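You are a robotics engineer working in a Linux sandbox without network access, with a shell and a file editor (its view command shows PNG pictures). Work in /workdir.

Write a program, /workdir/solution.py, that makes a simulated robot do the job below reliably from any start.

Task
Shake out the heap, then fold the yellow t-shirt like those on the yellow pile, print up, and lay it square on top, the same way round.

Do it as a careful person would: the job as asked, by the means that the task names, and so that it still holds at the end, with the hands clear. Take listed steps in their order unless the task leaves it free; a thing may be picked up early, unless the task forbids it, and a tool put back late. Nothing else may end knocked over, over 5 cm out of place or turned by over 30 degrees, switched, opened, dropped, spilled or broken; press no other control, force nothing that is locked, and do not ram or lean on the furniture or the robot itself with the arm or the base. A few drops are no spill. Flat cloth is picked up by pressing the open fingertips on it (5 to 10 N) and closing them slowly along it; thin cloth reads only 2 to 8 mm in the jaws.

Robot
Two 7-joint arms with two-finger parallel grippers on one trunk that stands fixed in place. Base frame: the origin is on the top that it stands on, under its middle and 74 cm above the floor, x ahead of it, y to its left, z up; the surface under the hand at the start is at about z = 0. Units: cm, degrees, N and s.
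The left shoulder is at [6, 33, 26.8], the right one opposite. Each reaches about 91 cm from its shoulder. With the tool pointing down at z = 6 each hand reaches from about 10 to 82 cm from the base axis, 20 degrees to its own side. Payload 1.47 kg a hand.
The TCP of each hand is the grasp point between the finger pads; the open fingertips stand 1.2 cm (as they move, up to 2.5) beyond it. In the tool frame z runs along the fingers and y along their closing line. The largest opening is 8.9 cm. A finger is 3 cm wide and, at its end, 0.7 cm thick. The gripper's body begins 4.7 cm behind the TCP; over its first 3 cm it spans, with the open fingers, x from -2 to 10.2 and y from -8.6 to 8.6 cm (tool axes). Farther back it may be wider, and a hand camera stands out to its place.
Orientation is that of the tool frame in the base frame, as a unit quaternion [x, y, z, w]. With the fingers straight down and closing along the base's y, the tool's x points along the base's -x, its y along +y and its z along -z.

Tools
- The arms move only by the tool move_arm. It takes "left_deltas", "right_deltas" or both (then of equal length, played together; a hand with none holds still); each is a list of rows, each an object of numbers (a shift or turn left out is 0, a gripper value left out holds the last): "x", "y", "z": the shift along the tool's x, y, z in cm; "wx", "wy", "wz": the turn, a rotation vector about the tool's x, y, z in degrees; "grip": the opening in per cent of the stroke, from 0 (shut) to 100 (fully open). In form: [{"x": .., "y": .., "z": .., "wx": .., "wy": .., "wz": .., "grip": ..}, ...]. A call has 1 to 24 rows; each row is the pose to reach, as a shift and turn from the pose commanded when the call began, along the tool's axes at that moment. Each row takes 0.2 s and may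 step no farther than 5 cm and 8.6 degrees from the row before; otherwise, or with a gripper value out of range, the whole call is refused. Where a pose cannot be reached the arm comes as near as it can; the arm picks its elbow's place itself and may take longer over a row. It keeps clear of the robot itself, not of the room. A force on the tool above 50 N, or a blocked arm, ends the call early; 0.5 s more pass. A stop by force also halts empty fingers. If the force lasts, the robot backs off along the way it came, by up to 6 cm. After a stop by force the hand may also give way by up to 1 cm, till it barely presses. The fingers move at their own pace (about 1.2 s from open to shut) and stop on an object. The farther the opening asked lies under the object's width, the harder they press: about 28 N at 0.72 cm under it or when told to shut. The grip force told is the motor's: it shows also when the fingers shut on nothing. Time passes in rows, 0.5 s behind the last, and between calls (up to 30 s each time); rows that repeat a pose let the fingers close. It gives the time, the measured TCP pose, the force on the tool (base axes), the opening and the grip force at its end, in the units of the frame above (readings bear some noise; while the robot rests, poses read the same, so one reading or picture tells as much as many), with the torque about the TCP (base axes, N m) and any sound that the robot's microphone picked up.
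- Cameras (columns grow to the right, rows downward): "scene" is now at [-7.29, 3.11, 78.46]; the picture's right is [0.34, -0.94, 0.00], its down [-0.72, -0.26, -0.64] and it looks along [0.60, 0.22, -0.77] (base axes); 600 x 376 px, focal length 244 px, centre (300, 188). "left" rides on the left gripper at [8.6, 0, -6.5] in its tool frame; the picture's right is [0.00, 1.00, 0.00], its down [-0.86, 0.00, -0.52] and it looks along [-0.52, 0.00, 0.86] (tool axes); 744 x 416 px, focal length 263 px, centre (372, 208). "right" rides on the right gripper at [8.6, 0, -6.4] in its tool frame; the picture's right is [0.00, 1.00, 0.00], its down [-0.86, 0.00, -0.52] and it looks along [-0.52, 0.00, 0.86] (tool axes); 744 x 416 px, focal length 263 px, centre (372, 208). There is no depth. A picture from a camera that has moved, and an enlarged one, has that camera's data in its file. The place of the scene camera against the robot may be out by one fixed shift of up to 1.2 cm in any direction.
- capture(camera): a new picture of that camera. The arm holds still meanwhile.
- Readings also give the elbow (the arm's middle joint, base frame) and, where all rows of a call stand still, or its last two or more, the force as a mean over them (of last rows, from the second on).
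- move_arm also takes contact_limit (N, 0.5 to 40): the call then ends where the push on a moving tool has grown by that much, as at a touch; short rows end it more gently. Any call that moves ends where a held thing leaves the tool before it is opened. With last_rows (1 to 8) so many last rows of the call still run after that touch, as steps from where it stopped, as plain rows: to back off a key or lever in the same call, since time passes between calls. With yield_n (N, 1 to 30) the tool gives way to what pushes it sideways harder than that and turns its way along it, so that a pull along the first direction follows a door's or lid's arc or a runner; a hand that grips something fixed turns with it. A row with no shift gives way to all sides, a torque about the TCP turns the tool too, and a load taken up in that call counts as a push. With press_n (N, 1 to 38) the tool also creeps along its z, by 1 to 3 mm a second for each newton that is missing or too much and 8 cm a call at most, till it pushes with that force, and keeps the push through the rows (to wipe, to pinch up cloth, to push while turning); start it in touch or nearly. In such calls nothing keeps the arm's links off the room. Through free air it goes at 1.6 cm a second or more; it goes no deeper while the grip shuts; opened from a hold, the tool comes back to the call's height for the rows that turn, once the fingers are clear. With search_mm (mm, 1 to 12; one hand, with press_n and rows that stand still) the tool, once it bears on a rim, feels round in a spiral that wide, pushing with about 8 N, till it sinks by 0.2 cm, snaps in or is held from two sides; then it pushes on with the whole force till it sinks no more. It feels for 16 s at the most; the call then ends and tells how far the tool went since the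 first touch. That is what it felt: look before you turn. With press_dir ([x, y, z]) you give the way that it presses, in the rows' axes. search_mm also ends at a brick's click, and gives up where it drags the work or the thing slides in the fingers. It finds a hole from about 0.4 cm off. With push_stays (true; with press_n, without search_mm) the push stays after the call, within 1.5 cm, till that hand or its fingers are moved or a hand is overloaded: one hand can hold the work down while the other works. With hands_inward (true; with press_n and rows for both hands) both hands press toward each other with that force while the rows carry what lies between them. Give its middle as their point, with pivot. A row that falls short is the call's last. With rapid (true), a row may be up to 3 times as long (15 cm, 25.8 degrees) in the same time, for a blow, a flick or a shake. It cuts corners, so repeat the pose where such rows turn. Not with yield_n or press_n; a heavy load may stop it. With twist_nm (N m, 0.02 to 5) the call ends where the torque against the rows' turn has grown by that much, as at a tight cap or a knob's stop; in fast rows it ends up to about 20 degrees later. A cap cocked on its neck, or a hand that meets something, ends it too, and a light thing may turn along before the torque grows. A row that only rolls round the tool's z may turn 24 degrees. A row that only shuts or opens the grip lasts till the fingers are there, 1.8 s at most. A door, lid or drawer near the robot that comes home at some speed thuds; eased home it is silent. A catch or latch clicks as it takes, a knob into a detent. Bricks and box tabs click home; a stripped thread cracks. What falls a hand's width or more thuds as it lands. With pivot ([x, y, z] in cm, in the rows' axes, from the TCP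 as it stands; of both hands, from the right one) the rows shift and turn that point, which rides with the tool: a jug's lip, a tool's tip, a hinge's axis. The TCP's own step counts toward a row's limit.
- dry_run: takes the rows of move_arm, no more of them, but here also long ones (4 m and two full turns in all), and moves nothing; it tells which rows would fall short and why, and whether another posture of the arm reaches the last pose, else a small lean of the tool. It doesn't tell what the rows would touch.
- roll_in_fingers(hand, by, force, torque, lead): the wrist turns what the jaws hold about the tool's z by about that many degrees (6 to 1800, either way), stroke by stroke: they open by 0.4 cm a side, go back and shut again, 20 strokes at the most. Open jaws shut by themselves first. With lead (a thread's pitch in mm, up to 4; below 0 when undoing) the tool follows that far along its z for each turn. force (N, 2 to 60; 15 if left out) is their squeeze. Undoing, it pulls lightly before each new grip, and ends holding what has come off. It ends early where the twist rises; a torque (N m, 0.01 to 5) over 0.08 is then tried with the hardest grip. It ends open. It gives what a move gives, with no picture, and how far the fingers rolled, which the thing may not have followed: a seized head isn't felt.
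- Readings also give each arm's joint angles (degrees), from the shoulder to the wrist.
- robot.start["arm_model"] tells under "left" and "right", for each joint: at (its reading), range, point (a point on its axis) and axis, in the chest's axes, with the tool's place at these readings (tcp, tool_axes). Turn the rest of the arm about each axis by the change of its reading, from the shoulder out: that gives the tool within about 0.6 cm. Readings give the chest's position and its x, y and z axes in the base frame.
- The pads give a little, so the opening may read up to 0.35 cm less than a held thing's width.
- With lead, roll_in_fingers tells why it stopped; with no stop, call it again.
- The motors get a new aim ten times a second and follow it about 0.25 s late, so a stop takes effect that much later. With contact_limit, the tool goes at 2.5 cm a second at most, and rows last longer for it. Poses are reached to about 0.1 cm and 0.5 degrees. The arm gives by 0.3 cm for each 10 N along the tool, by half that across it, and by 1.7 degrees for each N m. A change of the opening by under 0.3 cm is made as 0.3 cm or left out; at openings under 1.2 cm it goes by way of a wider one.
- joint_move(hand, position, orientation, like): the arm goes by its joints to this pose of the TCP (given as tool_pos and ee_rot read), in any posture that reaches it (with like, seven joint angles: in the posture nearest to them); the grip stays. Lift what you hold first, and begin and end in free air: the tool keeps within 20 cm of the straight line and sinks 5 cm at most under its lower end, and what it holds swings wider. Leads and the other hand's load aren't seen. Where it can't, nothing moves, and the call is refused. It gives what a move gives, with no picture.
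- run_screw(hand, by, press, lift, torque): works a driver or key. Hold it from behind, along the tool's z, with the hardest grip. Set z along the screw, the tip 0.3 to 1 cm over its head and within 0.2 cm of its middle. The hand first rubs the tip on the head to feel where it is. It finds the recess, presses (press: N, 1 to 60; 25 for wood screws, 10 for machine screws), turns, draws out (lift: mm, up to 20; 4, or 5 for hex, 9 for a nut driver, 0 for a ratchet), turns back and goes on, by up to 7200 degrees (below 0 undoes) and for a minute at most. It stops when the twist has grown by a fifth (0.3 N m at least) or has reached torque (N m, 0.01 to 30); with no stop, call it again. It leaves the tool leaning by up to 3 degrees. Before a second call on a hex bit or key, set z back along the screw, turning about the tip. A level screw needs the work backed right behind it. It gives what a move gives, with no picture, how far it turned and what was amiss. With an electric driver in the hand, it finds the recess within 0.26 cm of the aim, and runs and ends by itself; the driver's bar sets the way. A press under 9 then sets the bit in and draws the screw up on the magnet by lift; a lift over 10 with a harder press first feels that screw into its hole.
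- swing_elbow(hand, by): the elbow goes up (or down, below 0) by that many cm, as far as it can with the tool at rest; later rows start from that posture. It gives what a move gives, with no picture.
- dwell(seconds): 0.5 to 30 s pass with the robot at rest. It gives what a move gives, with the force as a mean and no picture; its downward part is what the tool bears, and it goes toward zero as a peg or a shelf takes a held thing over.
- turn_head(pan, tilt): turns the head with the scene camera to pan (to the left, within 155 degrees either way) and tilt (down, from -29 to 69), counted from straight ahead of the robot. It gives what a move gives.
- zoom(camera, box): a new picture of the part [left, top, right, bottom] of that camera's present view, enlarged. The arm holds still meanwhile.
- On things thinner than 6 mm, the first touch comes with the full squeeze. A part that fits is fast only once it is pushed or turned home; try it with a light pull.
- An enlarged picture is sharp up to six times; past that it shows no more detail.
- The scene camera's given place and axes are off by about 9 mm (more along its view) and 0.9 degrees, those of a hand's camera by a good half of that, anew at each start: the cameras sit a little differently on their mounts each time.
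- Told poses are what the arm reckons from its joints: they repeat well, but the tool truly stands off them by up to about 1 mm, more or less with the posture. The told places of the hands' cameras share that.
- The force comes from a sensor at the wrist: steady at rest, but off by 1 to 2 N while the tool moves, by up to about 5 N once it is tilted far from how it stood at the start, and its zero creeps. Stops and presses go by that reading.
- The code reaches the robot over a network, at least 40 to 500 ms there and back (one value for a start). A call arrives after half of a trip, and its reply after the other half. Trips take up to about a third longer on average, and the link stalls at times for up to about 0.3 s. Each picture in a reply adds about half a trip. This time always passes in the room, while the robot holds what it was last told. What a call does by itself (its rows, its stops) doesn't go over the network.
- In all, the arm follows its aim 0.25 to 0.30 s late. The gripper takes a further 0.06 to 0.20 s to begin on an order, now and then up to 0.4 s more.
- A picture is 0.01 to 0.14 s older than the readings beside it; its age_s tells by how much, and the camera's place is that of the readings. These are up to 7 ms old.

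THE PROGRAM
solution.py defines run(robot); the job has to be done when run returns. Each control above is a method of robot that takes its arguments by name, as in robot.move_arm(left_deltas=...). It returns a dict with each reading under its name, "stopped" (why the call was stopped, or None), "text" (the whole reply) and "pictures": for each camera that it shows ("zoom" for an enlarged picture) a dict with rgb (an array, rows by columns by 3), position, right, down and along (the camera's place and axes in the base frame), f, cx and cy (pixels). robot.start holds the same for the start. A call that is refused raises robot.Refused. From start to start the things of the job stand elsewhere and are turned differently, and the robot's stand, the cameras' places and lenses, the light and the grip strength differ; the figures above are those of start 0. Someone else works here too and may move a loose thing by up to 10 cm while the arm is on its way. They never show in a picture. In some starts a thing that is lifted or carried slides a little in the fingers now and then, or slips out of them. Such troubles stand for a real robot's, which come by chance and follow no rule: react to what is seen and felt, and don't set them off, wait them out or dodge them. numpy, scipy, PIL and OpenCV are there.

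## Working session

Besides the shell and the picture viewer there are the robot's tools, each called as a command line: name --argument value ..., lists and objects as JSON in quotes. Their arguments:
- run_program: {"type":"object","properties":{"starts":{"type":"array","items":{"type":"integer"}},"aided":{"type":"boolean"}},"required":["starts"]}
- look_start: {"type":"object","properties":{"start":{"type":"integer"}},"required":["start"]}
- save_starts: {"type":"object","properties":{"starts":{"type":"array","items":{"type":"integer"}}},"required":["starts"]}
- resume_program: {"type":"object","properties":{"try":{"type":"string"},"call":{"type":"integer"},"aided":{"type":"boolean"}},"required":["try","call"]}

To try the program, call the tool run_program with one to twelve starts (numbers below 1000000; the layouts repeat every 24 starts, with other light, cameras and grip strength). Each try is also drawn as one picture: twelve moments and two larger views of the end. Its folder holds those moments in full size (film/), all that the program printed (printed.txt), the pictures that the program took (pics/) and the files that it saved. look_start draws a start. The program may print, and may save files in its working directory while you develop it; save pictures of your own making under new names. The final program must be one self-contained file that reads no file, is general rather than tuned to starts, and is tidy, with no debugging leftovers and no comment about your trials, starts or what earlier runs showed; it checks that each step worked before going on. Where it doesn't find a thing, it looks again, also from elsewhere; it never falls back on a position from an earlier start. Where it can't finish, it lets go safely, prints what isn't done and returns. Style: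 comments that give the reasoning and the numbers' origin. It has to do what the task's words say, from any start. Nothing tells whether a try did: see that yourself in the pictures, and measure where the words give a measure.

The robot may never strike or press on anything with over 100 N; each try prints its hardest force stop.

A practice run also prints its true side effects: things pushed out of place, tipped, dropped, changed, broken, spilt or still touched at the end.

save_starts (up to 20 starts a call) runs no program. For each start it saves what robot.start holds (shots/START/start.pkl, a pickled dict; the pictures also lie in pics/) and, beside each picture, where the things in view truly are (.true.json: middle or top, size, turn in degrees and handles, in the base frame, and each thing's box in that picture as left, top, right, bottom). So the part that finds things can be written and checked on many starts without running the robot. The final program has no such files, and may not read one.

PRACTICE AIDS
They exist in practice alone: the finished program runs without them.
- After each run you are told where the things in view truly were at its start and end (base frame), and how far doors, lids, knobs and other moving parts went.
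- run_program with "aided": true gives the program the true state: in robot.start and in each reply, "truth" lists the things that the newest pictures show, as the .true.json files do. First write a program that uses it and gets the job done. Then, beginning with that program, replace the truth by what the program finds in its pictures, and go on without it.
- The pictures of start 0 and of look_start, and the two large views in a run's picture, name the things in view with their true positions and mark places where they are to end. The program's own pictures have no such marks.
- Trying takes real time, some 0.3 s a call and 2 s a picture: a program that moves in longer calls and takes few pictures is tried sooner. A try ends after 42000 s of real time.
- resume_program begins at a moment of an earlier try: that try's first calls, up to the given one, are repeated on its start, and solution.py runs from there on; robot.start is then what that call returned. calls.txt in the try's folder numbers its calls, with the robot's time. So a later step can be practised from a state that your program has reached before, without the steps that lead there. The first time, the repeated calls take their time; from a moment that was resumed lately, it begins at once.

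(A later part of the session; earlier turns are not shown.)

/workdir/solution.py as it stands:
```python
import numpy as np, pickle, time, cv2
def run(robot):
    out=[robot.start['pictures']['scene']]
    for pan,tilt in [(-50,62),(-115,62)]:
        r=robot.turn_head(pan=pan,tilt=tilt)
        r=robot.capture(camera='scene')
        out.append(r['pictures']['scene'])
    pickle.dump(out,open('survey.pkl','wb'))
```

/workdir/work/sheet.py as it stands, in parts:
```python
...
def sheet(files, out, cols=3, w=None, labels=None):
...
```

View /workdir/work/a.png

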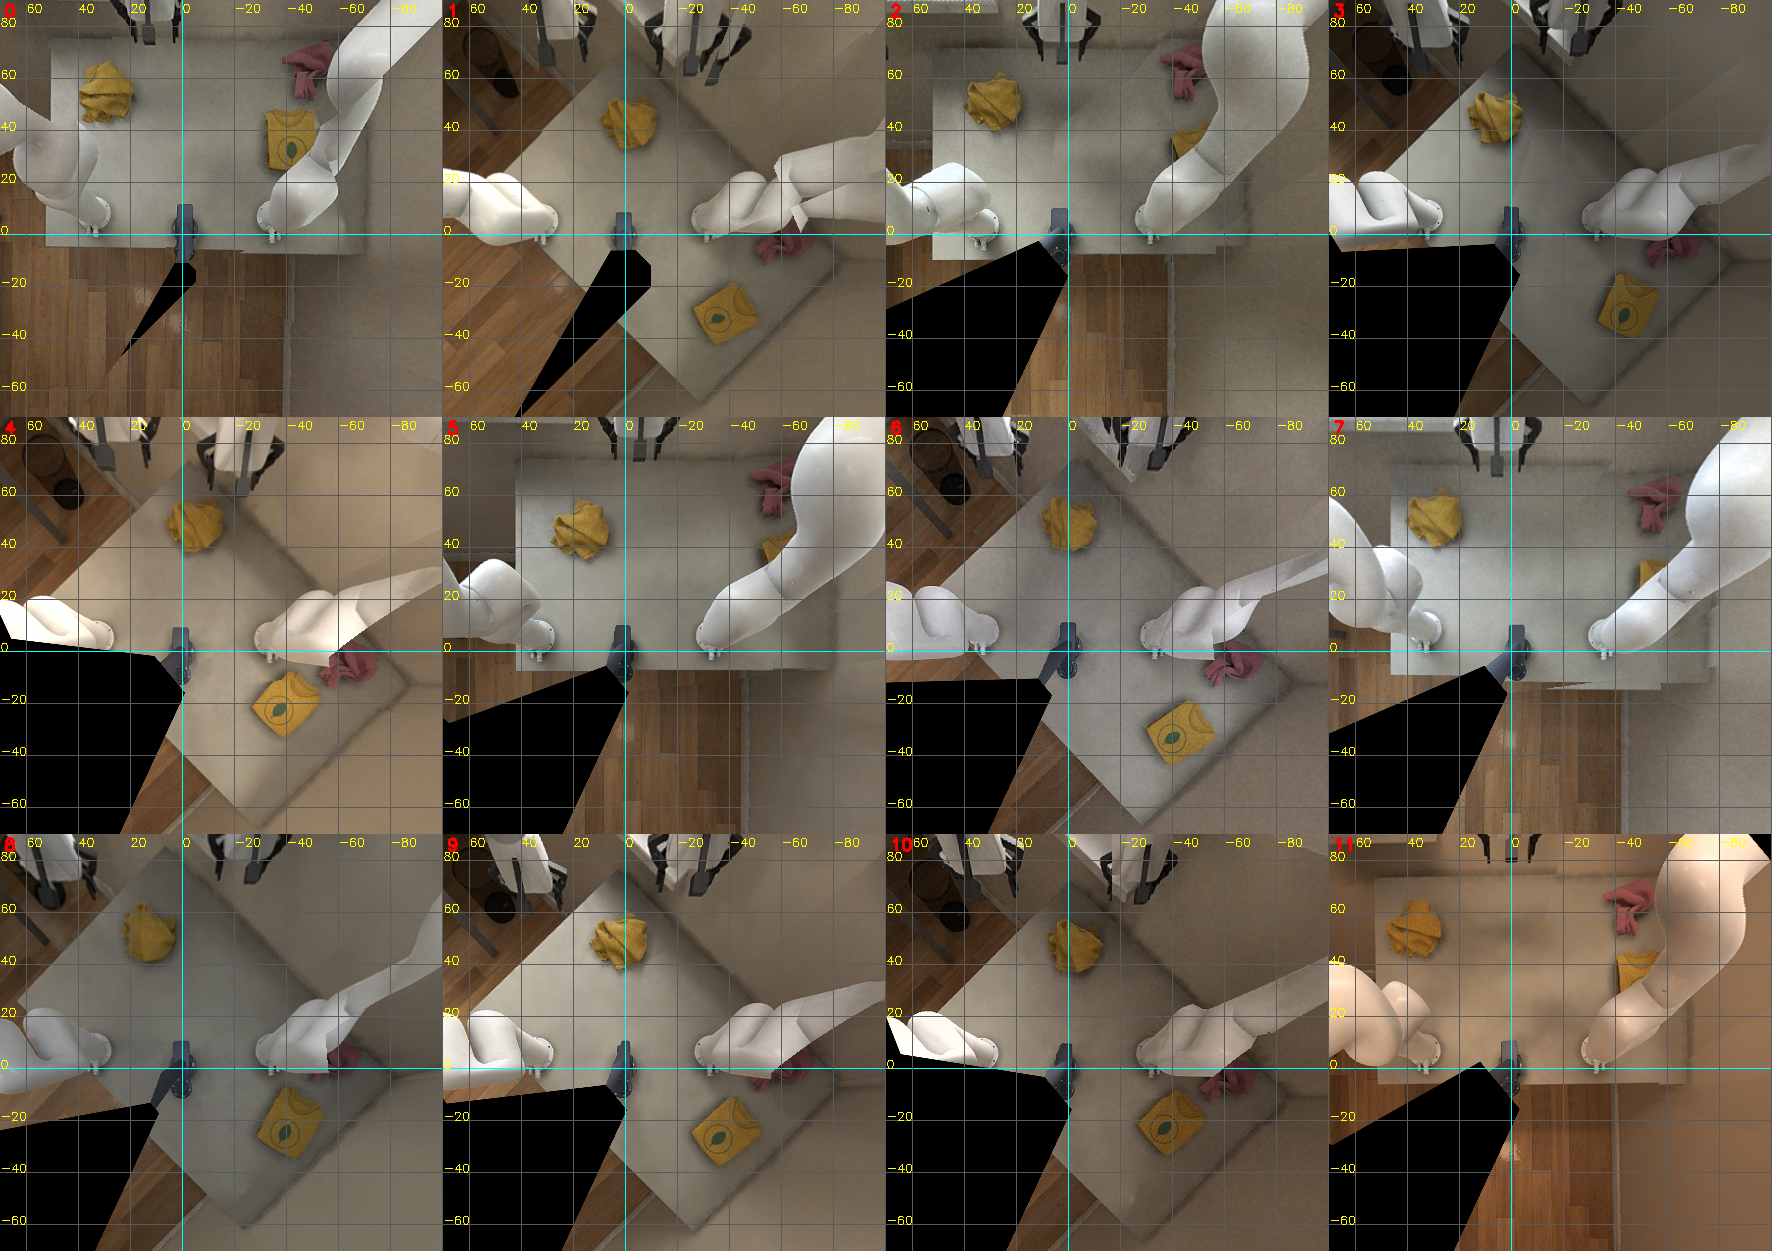

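View /workdir/work/b.png

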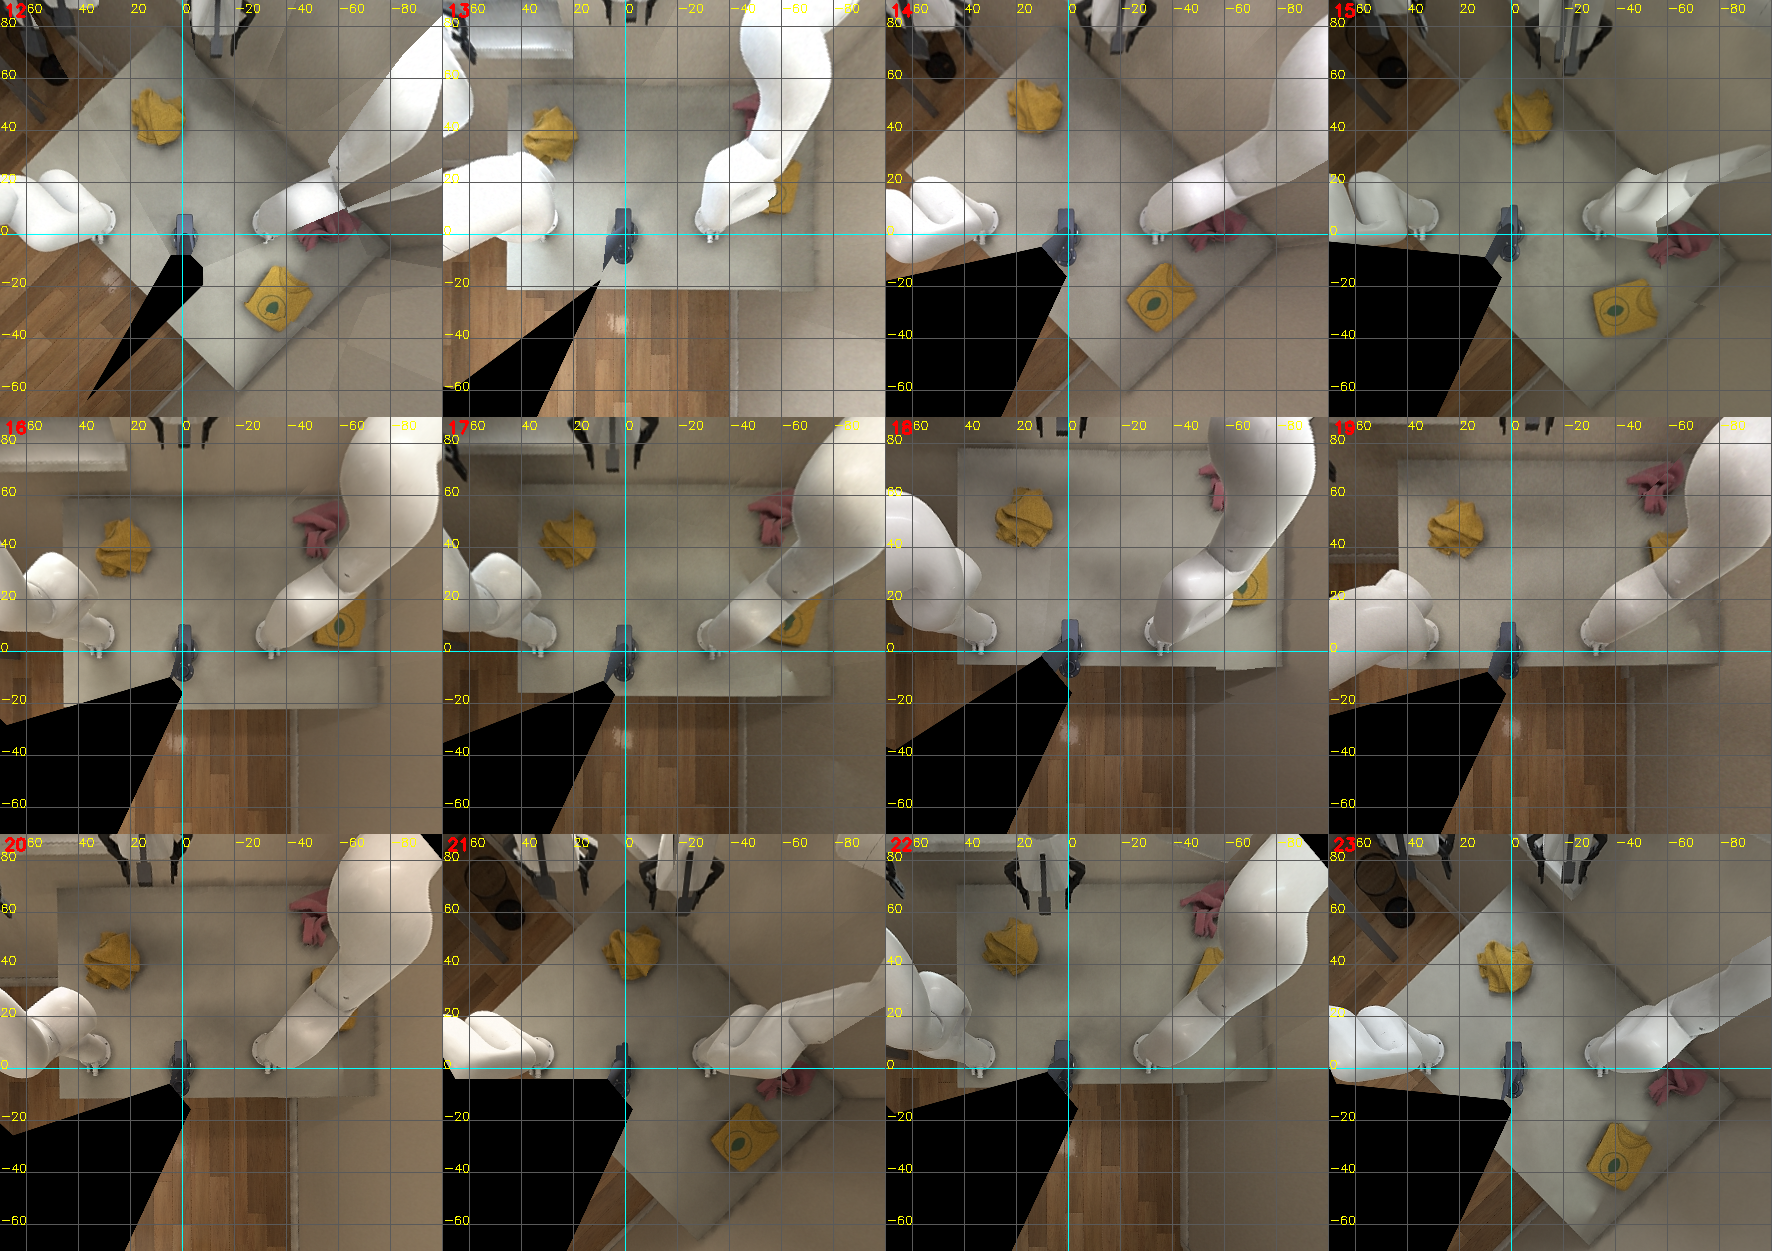

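```bash
cd /workdir; cat > work/lib0.py <<'E'
import time, pickle
import numpy as np, cv2
from scipy.spatial.transform import Rotation as Rot, Slerp

DOWN = np.diag([-1., 1., -1.])
def Rz(d): return Rot.from_euler('z', d, degrees=True).as_matrix()
def Rv(v): return Rot.from_rotvec(v, degrees=True).as_matrix()
def down(yaw=0.): return Rz(yaw) @ DOWN
def A(*v): return np.array(v, float)

class Bot:
    def __init__(s, robot):
        s.r = robot; s.last = robot.start; s.truth = robot.start.get('truth'); s.n=0; s.t0=time.time()
    def upd(s, r):
        if 'left_tool_pos' in r: s.last = r
        if r.get('truth'): s.truth = r['truth']
        s.n+=1
        return r
    def pos(s, h): return np.array(s.last[h + '_tool_pos'], float)
    def rot(s, h): return Rot.from_quat(s.last[h + '_ee_rot']).as_matrix()
    def width(s, h): return s.last[h + '_gripper_width']
    def force(s, h): return np.array(s.last[h + '_force'])
    def rows(s, poses, **kw):
        """poses: {hand: [(p,R,grip)]} one per row"""
        n = len(next(iter(poses.values())))
        for i in range(0, n, 24):
            args = {}
            for h, L in poses.items():
                p0, R0 = s.pos(h), s.rot(h); rows = []
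                for p, R, g in L[i:i + 24]:
                    d = R0.T @ (p - p0); w = Rot.from_matrix(R0.T @ R).as_rotvec(degrees=True)
                    row = dict(zip(('x', 'y', 'z', 'wx', 'wy', 'wz'), map(float, np.r_[d, w])))
                    if g is not None: row['grip'] = float(g)
                    rows.append(row)
                args[h + '_deltas'] = rows
            r = s.upd(s.r.move_arm(**args, **kw))
            if r['stopped']: print('stopped', r['stopped']); break
        return r
    def go(s, step=4.0, turn=7.5, **kw):
        """left=[(p,R,g),...] waypoints of equal count for both hands"""
        way = {h: kw.pop(h) for h in ('left', 'right') if h in kw}
        way = {h: (w if isinstance(w, list) else [w]) for h, w in way.items()}
        cur = {h: (s.pos(h), s.rot(h)) for h in way}; out = {h: [] for h in way}
        for k in range(len(next(iter(way.values())))):
            tg = {}; n = 1
            for h in way:
                p, R, g = (tuple(way[h][k]) + (None, None))[:3]
                p = cur[h][0] if p is None else np.array(p, float); R = cur[h][1] if R is None else R
                w = Rot.from_matrix(cur[h][1].T @ R).as_rotvec(degrees=True); tg[h] = (p, w, g, R)
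                n = max(n, int(np.ceil(np.linalg.norm(p - cur[h][0]) / step)), int(np.ceil(np.linalg.norm(w) / turn)))
            for h in way:
                p, w, g, R = tg[h]
                for i in range(1, n + 1):
                    out[h].append((cur[h][0] + (p - cur[h][0]) * i / n, cur[h][1] @ Rv(w * i / n), g))
                cur[h] = (p, R)
        return s.rows(out, **kw)
    def grip(s, **g):
        return s.upd(s.r.move_arm(**{h + '_deltas': [{'grip': float(v)}] for h, v in g.items()}))
    def cap(s, c):
        r = s.upd(s.r.capture(camera=c)); return r['pictures'][c]
    def zoom(s, c, box):
        r = s.upd(s.r.zoom(camera=c, box=[int(b) for b in box])); return r['pictures']['zoom']
    def head(s, pan, tilt): return s.upd(s.r.turn_head(pan=pan, tilt=tilt))
    def log(s, tag):
        L = s.last; t = s.truth[0] if s.truth else {}
        print(f"[{s.n} t={L['clock']} real={time.time()-s.t0:.0f}] {tag}:", *(f"{h[0]} {np.round(s.pos(h),1).tolist()} w={s.width(h)} F={L[h+'_force']}" for h in ('left', 'right')))
    def tr(s):
        t = s.truth[0]; print('   truth', t['own_corners'], 'neck', t['neck'], 'open', t['lies_open'], 'top', t['top_z'], {k:v for k,v in t.items() if k not in ('own_corners','neck','lies_open','top_z','corners','name')})
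        return t
E
cat > work/mk.sh <<'E'
#!/bin/bash
cat /workdir/work/lib0.py - > /workdir/solution.py
E
chmod +x work/mk.sh; work/mk.sh <<'E'
def run(robot):
    b=Bot(robot); t=b.tr()
    c=np.array(t['own_corners'][3])
    b.go(right=(A(35,-35,30),down(0)), left=(A(c[0]+1,c[1]-1,12),down(0),50)); b.log('over')
    r=b.go(left=(A(c[0]+1,c[1]-1,5),down(0))); b.log('low'); print(list(r['pictures']))
    r=b.go(left=(A(c[0]+1,c[1]-1,0),down(0)),step=1,contact_limit=4); b.log('touch'); print(r['text'])
    r=b.upd(robot.move_arm(left_deltas=[{'grip':g} for g in [50,50,45,40,35,30,25,20,15,10,5,0,0,0,0]],press_n=7)); b.log('pinch')
    b.cap('left')
    b.go(left=(b.pos('left')+A(0,0,15),)); b.log('lift')
    b.go(left=(A(42,5,62),)); b.log('lift')
    b.head(0,35)
    b.cap('scene'); b.tr()
    b.upd(robot.dwell(seconds=2)); b.log('dwell')
    b.cap('scene'); b.tr()
    b.zoom('scene',[200,50,400,350])
    b.log('end')
E
```

```text
(no output)
```

run_program --starts '[0]' --aided true

```text
start 0: the program ran to its end; ended at 25 s after 12 calls; force stops 0; side effects: tee is still touched; picture: runs/007_start0/film.png
truly, at the start (base frame, cm): yellow t-shirt middle [51.2, 29.5, 2.2], its own corners (two of the hem, then the upper outer ends) [[47.6, 25.3, 0.3], [51.3, 30.2, 0.2], [56.8, 25.3, 0.1], [42.4, 38.1, 0.2]], the middle of its top edge [53.9, 34.7, 0.2], 22% lying open
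truly, at the end (base frame, cm): yellow t-shirt middle [45.2, 10.6, 36.5], its own corners (two of the hem, then the upper outer ends) [[39.9, 9.2, 35.8], [42.3, 10.2, 27.9], [48.8, 5.3, 19.9], [34.6, 14.7, 30.0]], the middle of its top edge [49.5, 13.6, 25.6], 13% lying open; folded yellow t-shirt middle [34.1, -38.3, 3.1], turned -89.0 degrees; folded yellow t-shirt middle [34.9, -38.7, 1.0], turned -91.0 degrees; pink cloth middle [59.7, -46.2, 1.5], its own corners [[52.7, -42.3, 0.1], [49.2, -48.0, 1.0], [68.9, -48.7, 0.1], [66.3, -36.3, 0.1]], 30% lying open
, 0.1], [42.4, 38.1, 0.2]] neck [53.9, 34.7, 0.2] open 0.22 top 6.5 {'centre': [51.2, 29.5, 2.2]}
[1 t=3.9 real=9] over: l [43.4, 37.1, 12.0] w=4.43 F=[0.1, 0.1, 0.2] r [35.0, -34.9, 30.1] w=8.88 F=[0.0, 0.0, 0.0]
[2 t=5.6 real=23] low: l [43.4, 37.2, 5.0] w=4.43 F=[0.0, 0.6, 0.4] r [35.0, -34.9, 30.1] w=8.88 F=[0.0, 0.0, -0.1]
[]
stopped stopped in row 3 (left hand): the force on the tool changed by as much as was asked; the commanded pose now lies on the row's line, as far along as the tool got
[3 t=7.5 real=59] touch: l [43.5, 37.2, 3.4] w=4.43 F=[0.0, 0.1, 3.0] r [35.0, -34.9, 30.1] w=8.88 F=[0.0, 0.1, -0.1]
clock: 7.5
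left_tool_pos: [43.49, 37.17, 3.39]
left_ee_rot: [-0.001, 1.0, -0.001, 0.001]
left_force: [0.0, 0.1, 3.0]
left_wrist_torque: [-0.06, 0.02, 0.0]
left_gripper_width: 4.43
left_grip_force: 0.2
left_joint angles: [-18.1, 5.8, 11.3, 148.3, -2.3, 26.0, 175.3]
left_elbow: [14.01, 34.5, 55.39]
right_tool_pos: [35.04, -34.94, 30.09]
right_ee_rot: [-0.001, 1.0, 0.0, 0.0]
right_force: [0.0, 0.1, -0.1]
right_wrist_torque: [-0.02, -0.01, -0.01]
right_gripper_width: 8.88
right_grip_force: 0.1
right_joint angles: [26.3, -40.9, -21.7, 137.1, -14.2, 82.0, -168.5]
right_elbow: [-6.99, -41.59, 52.1]
left joints allow a turn about the tool's z of: [360.0, 0.0]
chest position: [0.0, -0.01, 26.81]
chest axes: [[1.0, 0.0, 0.0], [0.0, 1.0, 0.0], [0.0, 0.0, 1.0]]
head pan, tilt: [19.7, 50.3]
stopped in row 3 (left hand): the force on the tool changed by as much as was asked; the commanded pose now lies on the row's line, as far along as the tool got
[4 t=13.5 real=186] pinch: l [43.5, 37.0, 3.3] w=0.17 F=[-1.0, -1.1, 7.1] r [35.0, -34.9, 30.1] w=8.88 F=[-0.2, 0.0, 0.0]
[6 t=15.6 real=222] lift: l [43.5, 37.1, 18.1] w=0.17 F=[-0.2, 0.1, 0.2] r [35.0, -34.9, 30.1] w=8.88 F=[-0.1, 0.2, 0.0]
[7 t=19.4 real=264] lift: l [42.4, 10.7, 54.0] w=0.17 F=[0.3, 0.3, -0.1] r [35.0, -34.9, 30.1] w=8.88 F=[-0.1, 0.1, 0.1]
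   truth [[39.8, 9.2, 35.8], [42.1, 10.2, 27.9], [48.6, 5.3, 19.8], [34.5, 14.8, 30.1]] neck [49.3, 13.6, 25.5] open 0.13 top 53.1 {'centre': [45.1, 10.6, 36.5]}
[10 t=24.0 real=303] dwell: l [42.4, 10.7, 54.0] w=0.17 F=[0.1, 0.0, 0.0] r [35.0, -34.9, 30.1] w=8.88 F=[-0.1, 0.1, 0.0]
   truth [[39.9, 9.1, 35.8], [42.2, 10.2, 27.9], [48.9, 5.4, 19.8], [34.5, 14.6, 30.0]] neck [49.4, 13.7, 25.6] open 0.14 top 53.1 {'centre': [45.2, 10.6, 36.5]}
[12 t=24.0 real=309] end: l [42.4, 10.7, 54.0] w=0.17 F=[0.1, 0.0, 0.0] r [35.0, -34.9, 30.1] w=8.88 F=[-0.1, 0.1, 0.0]
```

View /workdir/runs/007_start0/film.png

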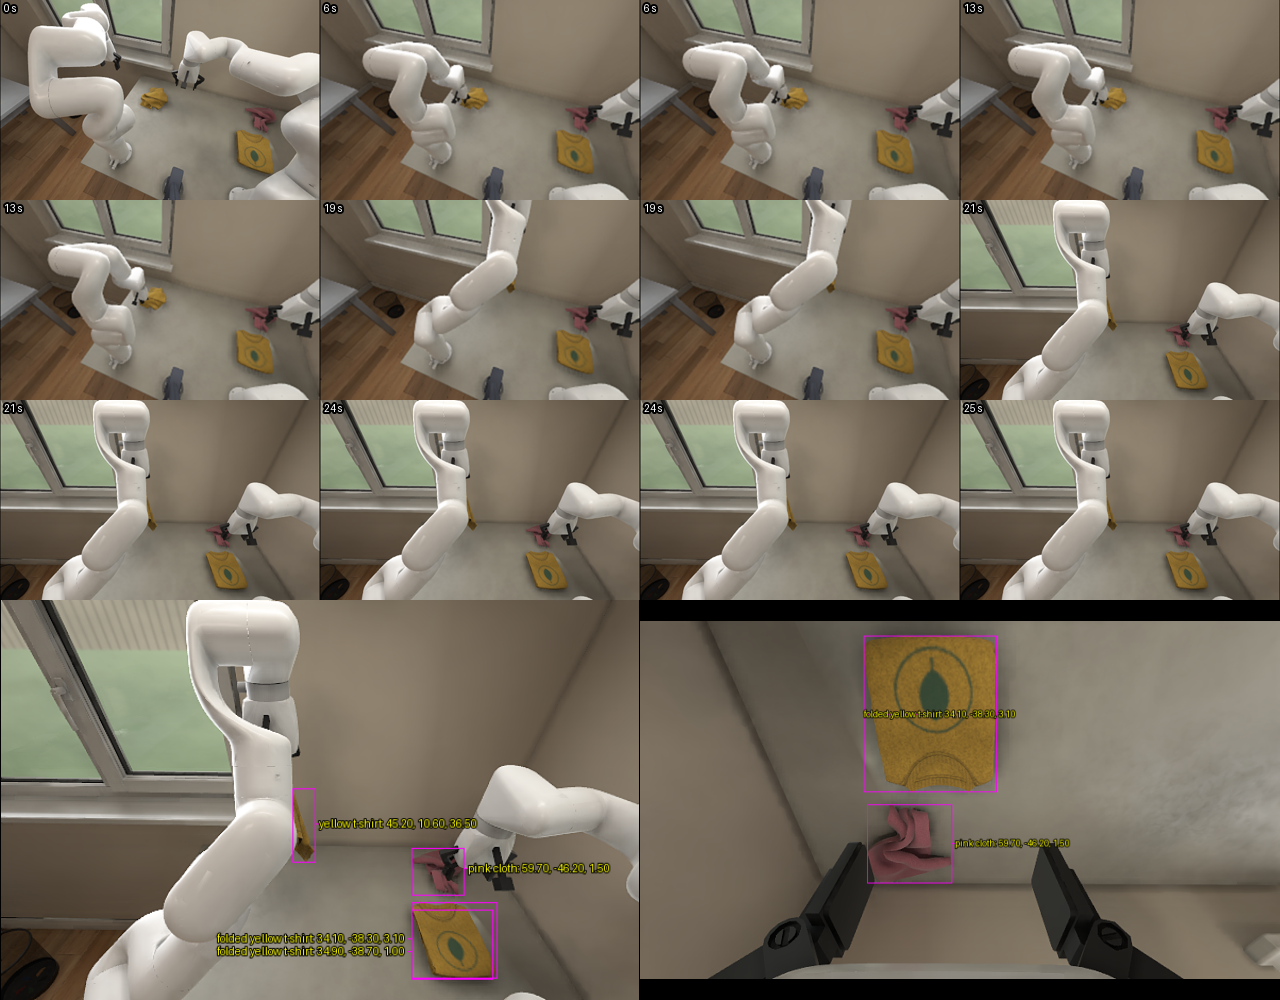

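```bash
cd /workdir; ls runs/007_start0/pics runs/007_start0/film; cat runs/007_start0/calls.txt; python3 -c "
import sys,glob; sys.path.insert(0,'work')
from sheet import *
f=sorted(glob.glob('runs/007_start0/pics/*.png'))[3:]
print([(x,cv2.imread(x).shape) for x in f])
sheet([f[0],f[-1]],'work/a.png',2)"
```

```text
runs/007_start0/film:
00_0s.png
01_6s.png
02_6s.png
03_13s.png
04_13s.png
05_19s.png
06_19s.png
07_21s.png
08_21s.png
09_24s.png
10_24s.png
11_25s.png

runs/007_start0/pics:
000_left.json
000_left.png
000_right.json
000_right.png
000_scene.json
000_scene.png
007_left.json
007_left.png
012_scene.json
012_scene.png
014_scene.json
014_scene.png
015_zoom.json
015_zoom.png
1 3.9 s move_arm
2 5.6 s move_arm
3 7.5 s move_arm
4 13.5 s move_arm
5 13.7 s capture
6 15.6 s move_arm
7 19.4 s move_arm
8 20.9 s turn_head
9 21.1 s capture
10 24.0 s dwell
11 24.2 s capture
12 24.6 s zoom
[('runs/007_start0/pics/007_left.png', (416, 744, 3)), ('runs/007_start0/pics/012_scene.png', (376, 600, 3)), ('runs/007_start0/pics/014_scene.png', (376, 600, 3)), ('runs/007_start0/pics/015_zoom.png', (376, 600, 3))]
```

View /workdir/work/a.png

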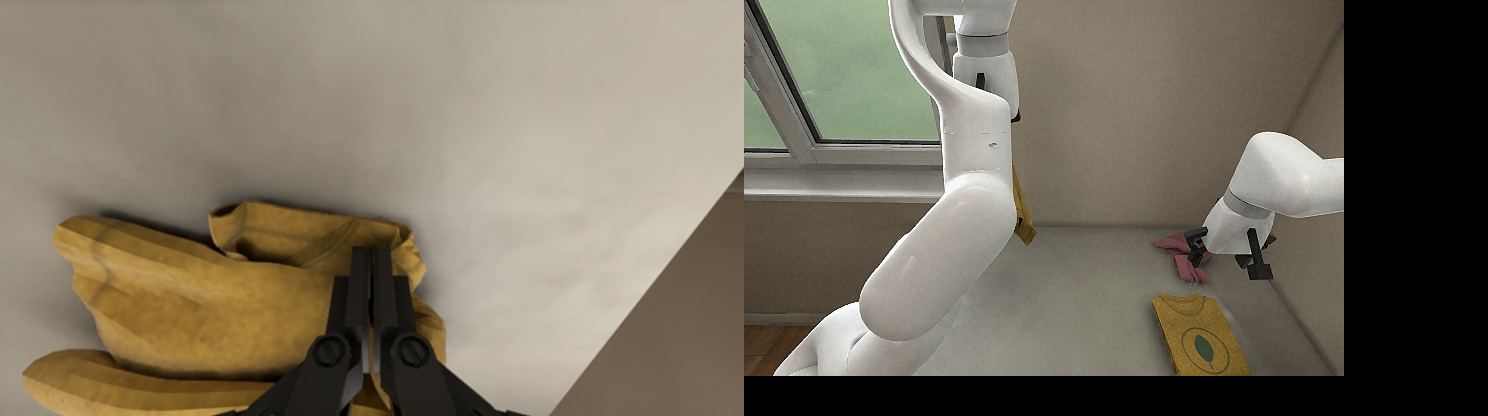

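```bash
cd /workdir
cat > work/kin.py <<'E'
import numpy as np, pickle
from scipy.spatial.transform import Rotation as Rot
def Rv(v): return Rot.from_rotvec(v, degrees=True).as_matrix()
class Arm:
    def __init__(s, m, chest):
        s.at=np.array(m['at']); s.rng=np.array(m['range']); s.pt=np.array(m['point'])+chest
        s.ax=np.array(m['axis']); s.ax/=np.linalg.norm(s.ax,axis=1)[:,None]
        s.tcp=np.array(m['tcp'])+chest; s.R=Rot.from_matrix(np.array(m['tool_axes']).T).as_matrix()
    def fk(s,q):
        R=np.eye(3); t=np.zeros(3); P=[]; X=[]
        for i in range(7):
            P.append(R@s.pt[i]+t); X.append(R@s.ax[i])
            Q=Rv(s.ax[i]*(q[i]-s.at[i])); t=t+R@(s.pt[i]-Q@s.pt[i]); R=R@Q
        return R@s.tcp+t, R@s.R, np.array(P), np.array(X)
if __name__=='__main__':
    np.set_printoptions(precision=2,suppress=True)
    d=pickle.load(open('shots/0/start.pkl','rb'))
    for h in ('left','right'):
        a=Arm(d['arm_model'][h],np.array(d['chest position']))
        for q in ([0,0,0,0,0,0,0],[0,0,0,90,0,90,0]):
            p,R,P,X=a.fk(q); print(h,q,p,'\n',R.T,'\n',np.c_[P,X])
    a=Arm(d['arm_model']['left'],np.array(d['chest position']))
    print(a.fk([-18.1, 5.8, 11.3, 148.3, -2.3, 26.0, 175.3])[:2])
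E
python3 work/kin.py; for s in 1 2 3 4 5; do python3 -c "
import pickle
d=pickle.load(open('shots/$s/start.pkl','rb'));print(d['left_tool_pos'],d['left_joint angles'],d['right_tool_pos'],d['right_joint angles'],d['pictures']['scene']['f'],d['pictures']['left']['f'],d['pictures']['left']['rgb'].shape)"; done
```

```text
left [0, 0, 0, 0, 0, 0, 0] [ -4.1   32.98 115.03] 
 [[-1. -0.  0.]
 [ 0. -1. -0.]
 [ 0. -0.  1.]] 
 [[  6.    32.99  26.81   0.     0.    -1.  ]
 [  6.    32.99  26.81   0.     1.     0.  ]
 [  6.    32.99  56.12  -0.     0.    -1.  ]
 [ 11.25  32.99  56.11  -0.     1.     0.  ]
 [  3.5   32.99  90.36   0.     0.    -1.  ]
 [  3.5   32.99  90.36  -0.     1.     0.  ]
 [ -4.1   32.99 100.05  -0.     0.    -1.  ]]
left [0, 0, 0, 90, 0, 90, 0] [53.1  32.99 39.18] 
 [[ 1.  0. -0.]
 [ 0. -1. -0.]
 [-0.  0. -1.]] 
 [[ 6.   32.99 26.81  0.    0.   -1.  ]
 [ 6.   32.99 26.81  0.    1.    0.  ]
 [ 6.   32.99 56.12 -0.    0.   -1.  ]
 [11.25 32.99 56.11 -0.    1.    0.  ]
 [45.5  32.99 63.86 -1.   -0.   -0.  ]
 [45.5  32.99 63.86 -0.    1.    0.  ]
 [53.1  32.99 54.16  0.   -0.    1.  ]]
right [0, 0, 0, 0, 0, 0, 0] [ -4.1  -33.01 115.04] 
 [[-1.  0.  0.]
 [-0. -1. -0.]
 [ 0. -0.  1.]] 
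 [[  6.   -33.01  26.81   0.     0.     1.  ]
 [  6.   -33.01  26.81  -0.     1.     0.  ]
 [  6.   -33.01  56.11   0.    -0.     1.  ]
 [ 11.25 -33.01  56.11  -0.     1.     0.  ]
 [  3.5  -33.02  90.36  -0.    -0.     1.  ]
 [  3.5  -33.02  90.36   0.     1.     0.  ]
 [ -4.1  -33.01 100.06   0.    -0.     1.  ]]
right [0, 0, 0, 90, 0, 90, 0] [ 53.1  -33.01  39.18] 
 [[ 1.  0. -0.]
 [ 0. -1.  0.]
 [-0. -0. -1.]] 
 [[  6.   -33.01  26.81   0.     0.     1.  ]
 [  6.   -33.01  26.81  -0.     1.     0.  ]
 [  6.   -33.01  56.11   0.    -0.     1.  ]
 [ 11.25 -33.01  56.11  -0.     1.     0.  ]
 [ 45.5  -33.01  63.87   1.     0.     0.  ]
 [ 45.5  -33.01  63.87  -0.     1.    -0.  ]
 [ 53.1  -33.    54.16  -0.    -0.    -1.  ]]
(array([43.49, 37.2 ,  3.39]), array([[-1., -0.,  0.],
       [-0.,  1., -0.],
       [-0., -0., -1.]]))
[36.91, 13.05, 34.56] [43.9, -21.6, -8.9, 118.7, -3.3, 82.7, -143.9] [35.47, -16.69, 31.95] [61.5, -31.3, -24.7, 127.8, -12.9, 81.4, -138.1] 276.8 262.9 (416, 744, 3)
[41.14, 49.16, 30.65] [-30.1, -18.0, 4.6, 122.3, 1.5, 75.7, 154.0] [46.08, 4.13, 25.31] [36.8, 14.0, 6.8, 95.3, -1.7, 70.8, -136.0] 280.7 262.9 (416, 744, 3)
[35.38, 16.89, 33.14] [63.8, -31.9, -26.1, 125.8, -13.6, 83.7, -137.2] [37.36, -11.8, 34.37] [56.6, -20.7, -18.5, 117.4, -6.3, 82.3, -139.7] 307.0 262.9 (416, 744, 3)
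[36.95, 12.98, 36.12] [43.9, -21.2, -8.7, 115.9, -3.1, 85.0, -144.0] [37.73, -10.59, 30.24] [53.4, -18.3, -15.7, 122.5, -5.1, 75.3, -140.2] 288.8 262.9 (416, 744, 3)
[45.63, 46.09, 35.35] [-44.3, -12.9, 22.7, 108.8, 5.0, 83.1, 157.3] [46.28, -0.73, 28.3] [27.1, 7.5, 12.5, 99.0, -1.7, 73.6, -140.1] 290.4 262.9 (416, 744, 3)
```

```bash
cd /workdir; cat > work/lib0.py <<'E'
import time, pickle
import numpy as np, cv2
from scipy.spatial.transform import Rotation as Rot

SH = {'left': np.array([6., 33.]), 'right': np.array([6., -33.])}
def Rz(d): return Rot.from_euler('z', d, degrees=True).as_matrix()
def Rv(v): return Rot.from_rotvec(v, degrees=True).as_matrix()
def A(*v): return np.array(v, float)
def wrap(a, h=180.): return (a + h) % (2 * h) - h
def ang(v): return float(np.degrees(np.arctan2(v[1], v[0])))
def unit(v): return np.asarray(v, float) / max(np.linalg.norm(v), 1e-9)
def dirv(a): return A(np.cos(np.radians(a)), np.sin(np.radians(a)))
def azim(h, p): return ang(np.asarray(p)[:2] - SH[h])
# state: x y z yaw(tool x heading) leanx leany (deg, direction the fingers point)
def rot_of(s): return Rv([s[5], -s[4], 0]) @ Rz(s[3]) @ np.diag([1., -1., -1.])
def state_of(h, p, R):
    z = R[:, 2]; t = np.degrees(np.arccos(np.clip(-z[2], -1, 1))); l = unit(z[:2]) * t
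    x = Rv([l[1], -l[0], 0]).T @ R[:, 0]; az = azim(h, p)
    return np.r_[p, az + wrap(ang(x) - az), l]
def pose(h, p, yaw=None, lean=(0, 0), out=0.):
    az = azim(h, p); yaw = az if yaw is None else az + wrap(yaw - az)
    return np.r_[p, yaw, np.asarray(lean, float) + out * dirv(az)]
def jaw(h, p, a):
    """yaw that closes along direction a with least wrist turn"""
    az = azim(h, p); return az + wrap(a + 90 - az, 90)

class Bot:
    def __init__(s, robot):
        s.r = robot; s.last = robot.start; s.truth = robot.start.get('truth'); s.n=0; s.t0=time.time(); s.k=0
    def upd(s, r):
        if 'left_tool_pos' in r: s.last = r
        if r.get('truth'): s.truth = r['truth']
        s.n+=1
        return r
    def pos(s, h): return np.array(s.last[h + '_tool_pos'], float)
    def rot(s, h): return Rot.from_quat(s.last[h + '_ee_rot']).as_matrix()
    def st(s, h): return state_of(h, s.pos(h), s.rot(h))
    def up(s, h, dz): return s.st(h) + A(0,0,dz,0,0,0)
    def width(s, h): return s.last[h + '_gripper_width']
    def force(s, h): return np.array(s.last[h + '_force'])
    def rows(s, poses, **kw):
        n = len(next(iter(poses.values())))
        for i in range(0, n, 24):
            args = {}
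            for h, L in poses.items():
                p0, R0 = s.pos(h), s.rot(h); rows = []
                for q, g in L[i:i + 24]:
                    d = R0.T @ (q[:3] - p0); w = Rot.from_matrix(R0.T @ rot_of(q)).as_rotvec(degrees=True)
                    row = dict(zip(('x', 'y', 'z', 'wx', 'wy', 'wz'), map(float, np.r_[d, w])))
                    if g is not None: row['grip'] = float(g)
                    rows.append(row)
                args[h + '_deltas'] = rows
            r = s.upd(s.r.move_arm(**args, **kw))
            if r['stopped']: print('stopped', r['stopped']); break
        for h, L in poses.items():
            e=np.linalg.norm(s.pos(h)-L[-1][0][:3])
            if e>0.8 and 'press_n' not in kw: print('   SHORT',h,round(e,1),s.last[h+'_joint angles'])
        return r
    def go(s, step=4.5, turn=8., grip={}, **kw):
        way = {h: kw.pop(h) for h in ('left', 'right') if h in kw}
        way = {h: (w if isinstance(w, list) else [w]) for h, w in way.items()}
        if kw.get('rapid'): turn = 24.
        cur = {h: s.st(h) for h in way}; out = {h: [] for h in way}
        for k in range(len(next(iter(way.values())))):
            n = 1
            for h in way:
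                d = way[h][k] - cur[h]
                n = max(n, int(np.ceil(np.linalg.norm(d[:3]) / step)), int(np.ceil(np.hypot(d[3], 1.2*np.linalg.norm(d[4:])) / turn)))
            for h in way:
                out[h] += [(cur[h] + (way[h][k] - cur[h]) * i / n, grip.get(h)) for i in range(1, n + 1)]
                cur[h] = way[h][k]
        return s.rows(out, **kw)
    def grip(s, **g):
        return s.upd(s.r.move_arm(**{h + '_deltas': [{'grip': float(v)}] for h, v in g.items()}))
    def pinch(s, hands, seq=(None,None,20,0), n=7):
        return s.upd(s.r.move_arm(**{h + '_deltas': [{} if g is None else {'grip': g} for g in seq] for h in hands}, press_n=n))
    def keep(s,p,tag):
        s.k+=1; pickle.dump(dict(p,truth=s.truth,reading={k:v for k,v in s.last.items() if k not in('pictures','text')}),open(f'p{s.k:02d}_{tag}.pkl','wb')); return p
    def cap(s, c):
        r = s.upd(s.r.capture(camera=c)); return s.keep(r['pictures'][c],c)
    def zoom(s, c, box):
        r = s.upd(s.r.zoom(camera=c, box=[int(b) for b in box])); return s.keep(r['pictures']['zoom'],'zoom')
    def head(s, pan, tilt): return s.upd(s.r.turn_head(pan=pan, tilt=tilt))
    def log(s, tag):
        L = s.last
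        print(f"[{s.n} t={L['clock']} r={time.time()-s.t0:.0f}] {tag}:", *(f"{h[0]} {np.round(s.pos(h),1).tolist()} w={s.width(h)} F={L[h+'_force']}" for h in ('left', 'right')))
    def tr(s):
        t = [x for x in s.truth if x['name']=='yellow t-shirt'][0]; print('   truth', t['own_corners'], 'neck', t['neck'], 'open', t['lies_open'], 'top', t['top_z'])
        return t
L_,R_='left','right'
E
work/mk.sh <<'E'
def run(robot):
    b=Bot(robot); t=b.tr()
    c=np.array(t['centre'])
    b.go(right=pose(R_,(28,-22,35)), left=pose(L_,(c[0],c[1],12)),grip={L_:60,R_:45},rapid=True,step=12); b.log('over')
    print(b.last['left_joint angles'],b.last['right_joint angles'])
    b.go(left=pose(L_,(c[0],c[1],5.5))); b.log('low')
    b.pinch([L_]); b.log('pinch')
    top=pose(L_,(36,0,55),out=35)
    b.go(left=[pose(L_,(c[0],c[1],25)),top,top-A(0,0,12,0,0,0),top,top],rapid=True,step=12.5); b.log('lift')
    b.cap('scene'); b.tr()
    b.go(left=pose(L_,(36,36,8))); b.log('laid')
    b.go(left=[b.up(L_,0),b.up(L_,0),b.up(L_,0),pose(L_,(36,36,35))],grip={L_:45}); b.log('rel')
    b.cap('scene'); b.tr()
    b.cap('right'); b.tr()
E
```

```text
(no output)
```

run_program --starts '[5,22,19]' --aided true

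```text
start 5: the program ran to its end; ended at 18 s after 9 calls; force stops 0; side effects: none; picture: runs/008_start5/film.png
truly, at the start (base frame, cm): yellow t-shirt middle [45.8, 15.9, 2.2], its own corners (two of the hem, then the upper outer ends) [[40.5, 14.0, 0.3], [46.2, 16.4, 0.2], [48.5, 9.4, 0.1], [42.5, 27.7, 0.2]], the middle of its top edge [50.7, 18.9, 0.2], 22% lying open
truly, at the end (base frame, cm): yellow t-shirt middle [36.7, 30.5, 2.9], its own corners (two of the hem, then the upper outer ends) [[26.3, 26.6, 0.2], [36.7, 27.2, 0.7], [40.4, 21.5, 0.1], [34.6, 19.1, 0.1]], the middle of its top edge [38.6, 29.7, 0.6], 20% lying open
   truth [[40.5, 14.0, 0.3], [46.2, 16.4, 0.2], [48.5, 9.4, 0.1], [42.5, 27.7, 0.2]] neck [50.7, 18.9, 0.2] open 0.22 top 6.5
[1 t=3.2 r=10] over: l [45.8, 15.9, 12.0] w=5.28 F=[0.2, 0.0, -0.2] r [28.0, -22.0, 34.9] w=4.03 F=[-0.1, -0.1, 0.1]
[-5.2, 2.4, 28.5, 133.8, -1.5, 44.1, 1.2] [4.9, -46.9, 12.8, 133.7, 9.4, 92.5, -12.5]
[2 t=5.1 r=45] low: l [45.8, 15.9, 5.6] w=5.28 F=[-0.1, 0.2, 0.5] r [28.0, -22.0, 35.0] w=4.03 F=[-0.3, -0.3, 0.0]
[3 t=8.8 r=171] pinch: l [45.9, 15.8, 4.1] w=0.8 F=[-0.4, 0.3, 6.7] r [28.0, -22.0, 35.0] w=4.03 F=[-0.3, -0.1, 0.0]
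[4 t=11.2 r=239] lift: l [36.2, 0.2, 54.8] w=0.66 F=[-0.2, 0.0, -0.1] r [28.0, -22.0, 35.0] w=4.03 F=[-0.1, -0.2, 0.0]
   truth [[33.6, 5.0, 31.9], [37.7, -6.1, 41.1], [36.3, -9.0, 38.7], [38.8, 0.4, 28.1]] neck [40.3, -3.9, 41.6] open 0.13 top 56.8
[6 t=15.0 r=329] laid: l [36.0, 36.0, 8.0] w=0.66 F=[0.4, -0.3, 0.1] r [28.0, -22.0, 34.9] w=4.03 F=[-0.2, -0.2, -0.1]
[7 t=18.0 r=385] rel: l [36.0, 36.0, 35.0] w=3.95 F=[-0.3, -0.2, -0.2] r [28.0, -22.0, 35.0] w=4.03 F=[-0.2, 0.0, -0.1]
   truth [[26.3, 26.6, 0.2], [36.7, 27.2, 0.7], [40.4, 21.5, 0.1], [34.6, 19.1, 0.1]] neck [38.6, 29.7, 0.6] open 0.2 top 8.0
   truth [[26.3, 26.6, 0.2], [36.7, 27.2, 0.7], [40.4, 21.5, 0.1], [34.6, 19.1, 0.1]] neck [38.6, 29.7, 0.6] open 0.2 top 8.0

start 22: the program ran to its end; ended at 21 s after 9 calls; force stops 0; side effects: none; picture: runs/008_start22/film.png
truly, at the start (base frame, cm): yellow t-shirt middle [47.5, 19.0, 2.2], its own corners (two of the hem, then the upper outer ends) [[42.1, 17.5, 0.3], [48.0, 19.5, 0.2], [49.7, 12.3, 0.1], [45.1, 31.0, 0.2]], the middle of its top edge [52.6, 21.6, 0.2], 22% lying open
truly, at the end (base frame, cm): yellow t-shirt middle [37.5, 29.4, 3.0], its own corners (two of the hem, then the upper outer ends) [[28.6, 25.0, 0.2], [37.7, 23.9, 3.3], [39.6, 19.2, 0.1], [35.6, 16.8, 0.7]], the middle of its top edge [39.8, 25.4, 1.3], 20% lying open
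   truth [[42.1, 17.5, 0.3], [48.0, 19.5, 0.2], [49.7, 12.3, 0.1], [45.1, 31.0, 0.2]] neck [52.6, 21.6, 0.2] open 0.22 top 6.5
[1 t=3.3 r=7] over: l [47.5, 19.1, 12.0] w=5.27 F=[0.2, 0.6, -0.3] r [28.0, -22.0, 35.0] w=4.03 F=[0.1, 0.0, 0.1]
[-22.7, 3.7, 41.4, 132.8, -3.5, 44.6, 2.5] [15.6, -45.5, 6.6, 133.7, 4.7, 91.7, -6.2]
[2 t=5.3 r=41] low: l [47.6, 19.0, 5.5] w=5.27 F=[-0.4, 0.4, 0.6] r [28.0, -22.0, 35.0] w=4.03 F=[0.1, 0.1, 0.2]
[3 t=9.5 r=189] pinch: l [47.7, 18.9, 4.1] w=0.72 F=[-0.6, 1.0, 6.7] r [28.0, -22.0, 35.0] w=4.03 F=[0.0, 0.2, 0.4]
[4 t=12.6 r=274] lift: l [36.2, 0.0, 54.8] w=0.56 F=[0.2, 0.0, -0.6] r [28.0, -22.0, 35.0] w=4.03 F=[0.0, -0.2, 0.5]
   truth [[36.3, 3.2, 30.7], [36.5, -6.2, 39.9], [35.5, -8.7, 36.1], [36.1, -2.9, 25.9]] neck [39.6, -6.0, 38.5] open 0.13 top 55.4
[6 t=16.7 r=366] laid: l [36.0, 36.0, 8.0] w=0.52 F=[-0.3, 0.2, 0.2] r [28.0, -22.0, 35.0] w=4.03 F=[-0.2, 0.3, 0.4]
[7 t=19.9 r=425] rel: l [36.1, 36.0, 35.0] w=4.03 F=[-0.2, 0.8, -0.6] r [28.0, -22.0, 35.0] w=4.03 F=[-0.1, 0.2, 0.5]
   truth [[28.6, 25.0, 0.2], [37.7, 23.9, 3.3], [39.6, 19.2, 0.1], [35.6, 16.8, 0.7]] neck [39.8, 25.4, 1.3] open 0.2 top 7.7
   truth [[28.6, 25.0, 0.2], [37.7, 23.9, 3.3], [39.6, 19.2, 0.1], [35.6, 16.8, 0.7]] neck [39.8, 25.4, 1.3] open 0.2 top 7.7

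start 19: the program ran to its end; ended at 21 s after 9 calls; force stops 0; side effects: none; picture: runs/008_start19/film.png
truly, at the start (base frame, cm): yellow t-shirt middle [45.9, 18.8, 2.2], its own corners (two of the hem, then the upper outer ends) [[40.9, 16.4, 0.3], [46.3, 19.4, 0.2], [49.3, 12.6, 0.1], [41.3, 30.2, 0.2]], the middle of its top edge [50.4, 22.4, 0.2], 22% lying open
truly, at the end (base frame, cm): yellow t-shirt middle [36.7, 30.4, 2.9], its own corners (two of the hem, then the upper outer ends) [[27.2, 23.0, 0.7], [38.8, 24.9, 1.9], [39.6, 21.3, 0.1], [32.1, 17.6, 0.9]], the middle of its top edge [40.3, 28.0, 1.2], 21% lying open
   truth [[40.9, 16.4, 0.3], [46.3, 19.4, 0.2], [49.3, 12.6, 0.1], [41.3, 30.2, 0.2]] neck [50.4, 22.4, 0.2] open 0.22 top 6.5
[1 t=3.3 r=7] over: l [46.0, 18.8, 12.1] w=5.28 F=[-0.2, -0.2, -0.2] r [27.9, -21.9, 35.0] w=4.0 F=[-0.1, 0.1, -0.1]
[-1.3, 0.4, 20.8, 135.7, -0.1, 43.8, 0.1] [3.6, -47.3, 13.6, 133.7, 10.1, 92.6, -13.2]
[2 t=4.7 r=21] low: l [45.8, 18.8, 5.5] w=5.28 F=[-0.5, 0.4, 0.7] r [27.9, -21.9, 35.0] w=4.0 F=[0.0, 0.1, 0.0]
[3 t=8.8 r=159] pinch: l [45.9, 18.8, 4.1] w=0.8 F=[-0.8, -0.6, 6.5] r [27.9, -21.9, 35.0] w=4.0 F=[0.0, 0.2, 0.0]
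[4 t=12.1 r=255] lift: l [36.3, -0.2, 54.5] w=0.72 F=[-1.4, 0.6, -0.9] r [28.0, -21.9, 35.0] w=4.0 F=[-0.1, 0.1, 0.1]
   truth [[33.8, 3.0, 30.8], [39.4, -6.5, 40.6], [38.6, -9.6, 37.8], [37.7, -1.4, 26.9]] neck [41.9, -4.8, 41.3] open 0.13 top 56.2
[6 t=16.4 r=366] laid: l [35.9, 36.1, 8.1] w=0.68 F=[0.4, -0.3, 0.4] r [27.9, -21.9, 35.0] w=4.0 F=[-0.2, 0.0, 0.1]
[7 t=19.7 r=433] rel: l [36.0, 36.0, 35.0] w=4.0 F=[0.4, -0.1, -0.1] r [28.0, -21.9, 35.0] w=4.0 F=[0.0, 0.0, 0.1]
   truth [[27.2, 23.0, 0.7], [38.8, 24.9, 1.9], [39.6, 21.3, 0.1], [32.1, 17.6, 0.9]] neck [40.3, 28.0, 1.2] open 0.21 top 8.0
   truth [[27.2, 23.0, 0.7], [38.8, 24.9, 1.9], [39.6, 21.3, 0.1], [32.1, 17.6, 0.9]] neck [40.3, 28.0, 1.2] open 0.21 top 8.0
```

```bash
cd /workdir
python3 -c "
import sys,glob; sys.path.insert(0,'work')
from sheet import *
f=sorted(glob.glob('runs/008_start5/pics/*.png'))[3:]+sorted(glob.glob('runs/008_start22/pics/*.png'))[3:]
sheet(f,'work/a.png',3,w=600)"
```

```text
(no output)
```

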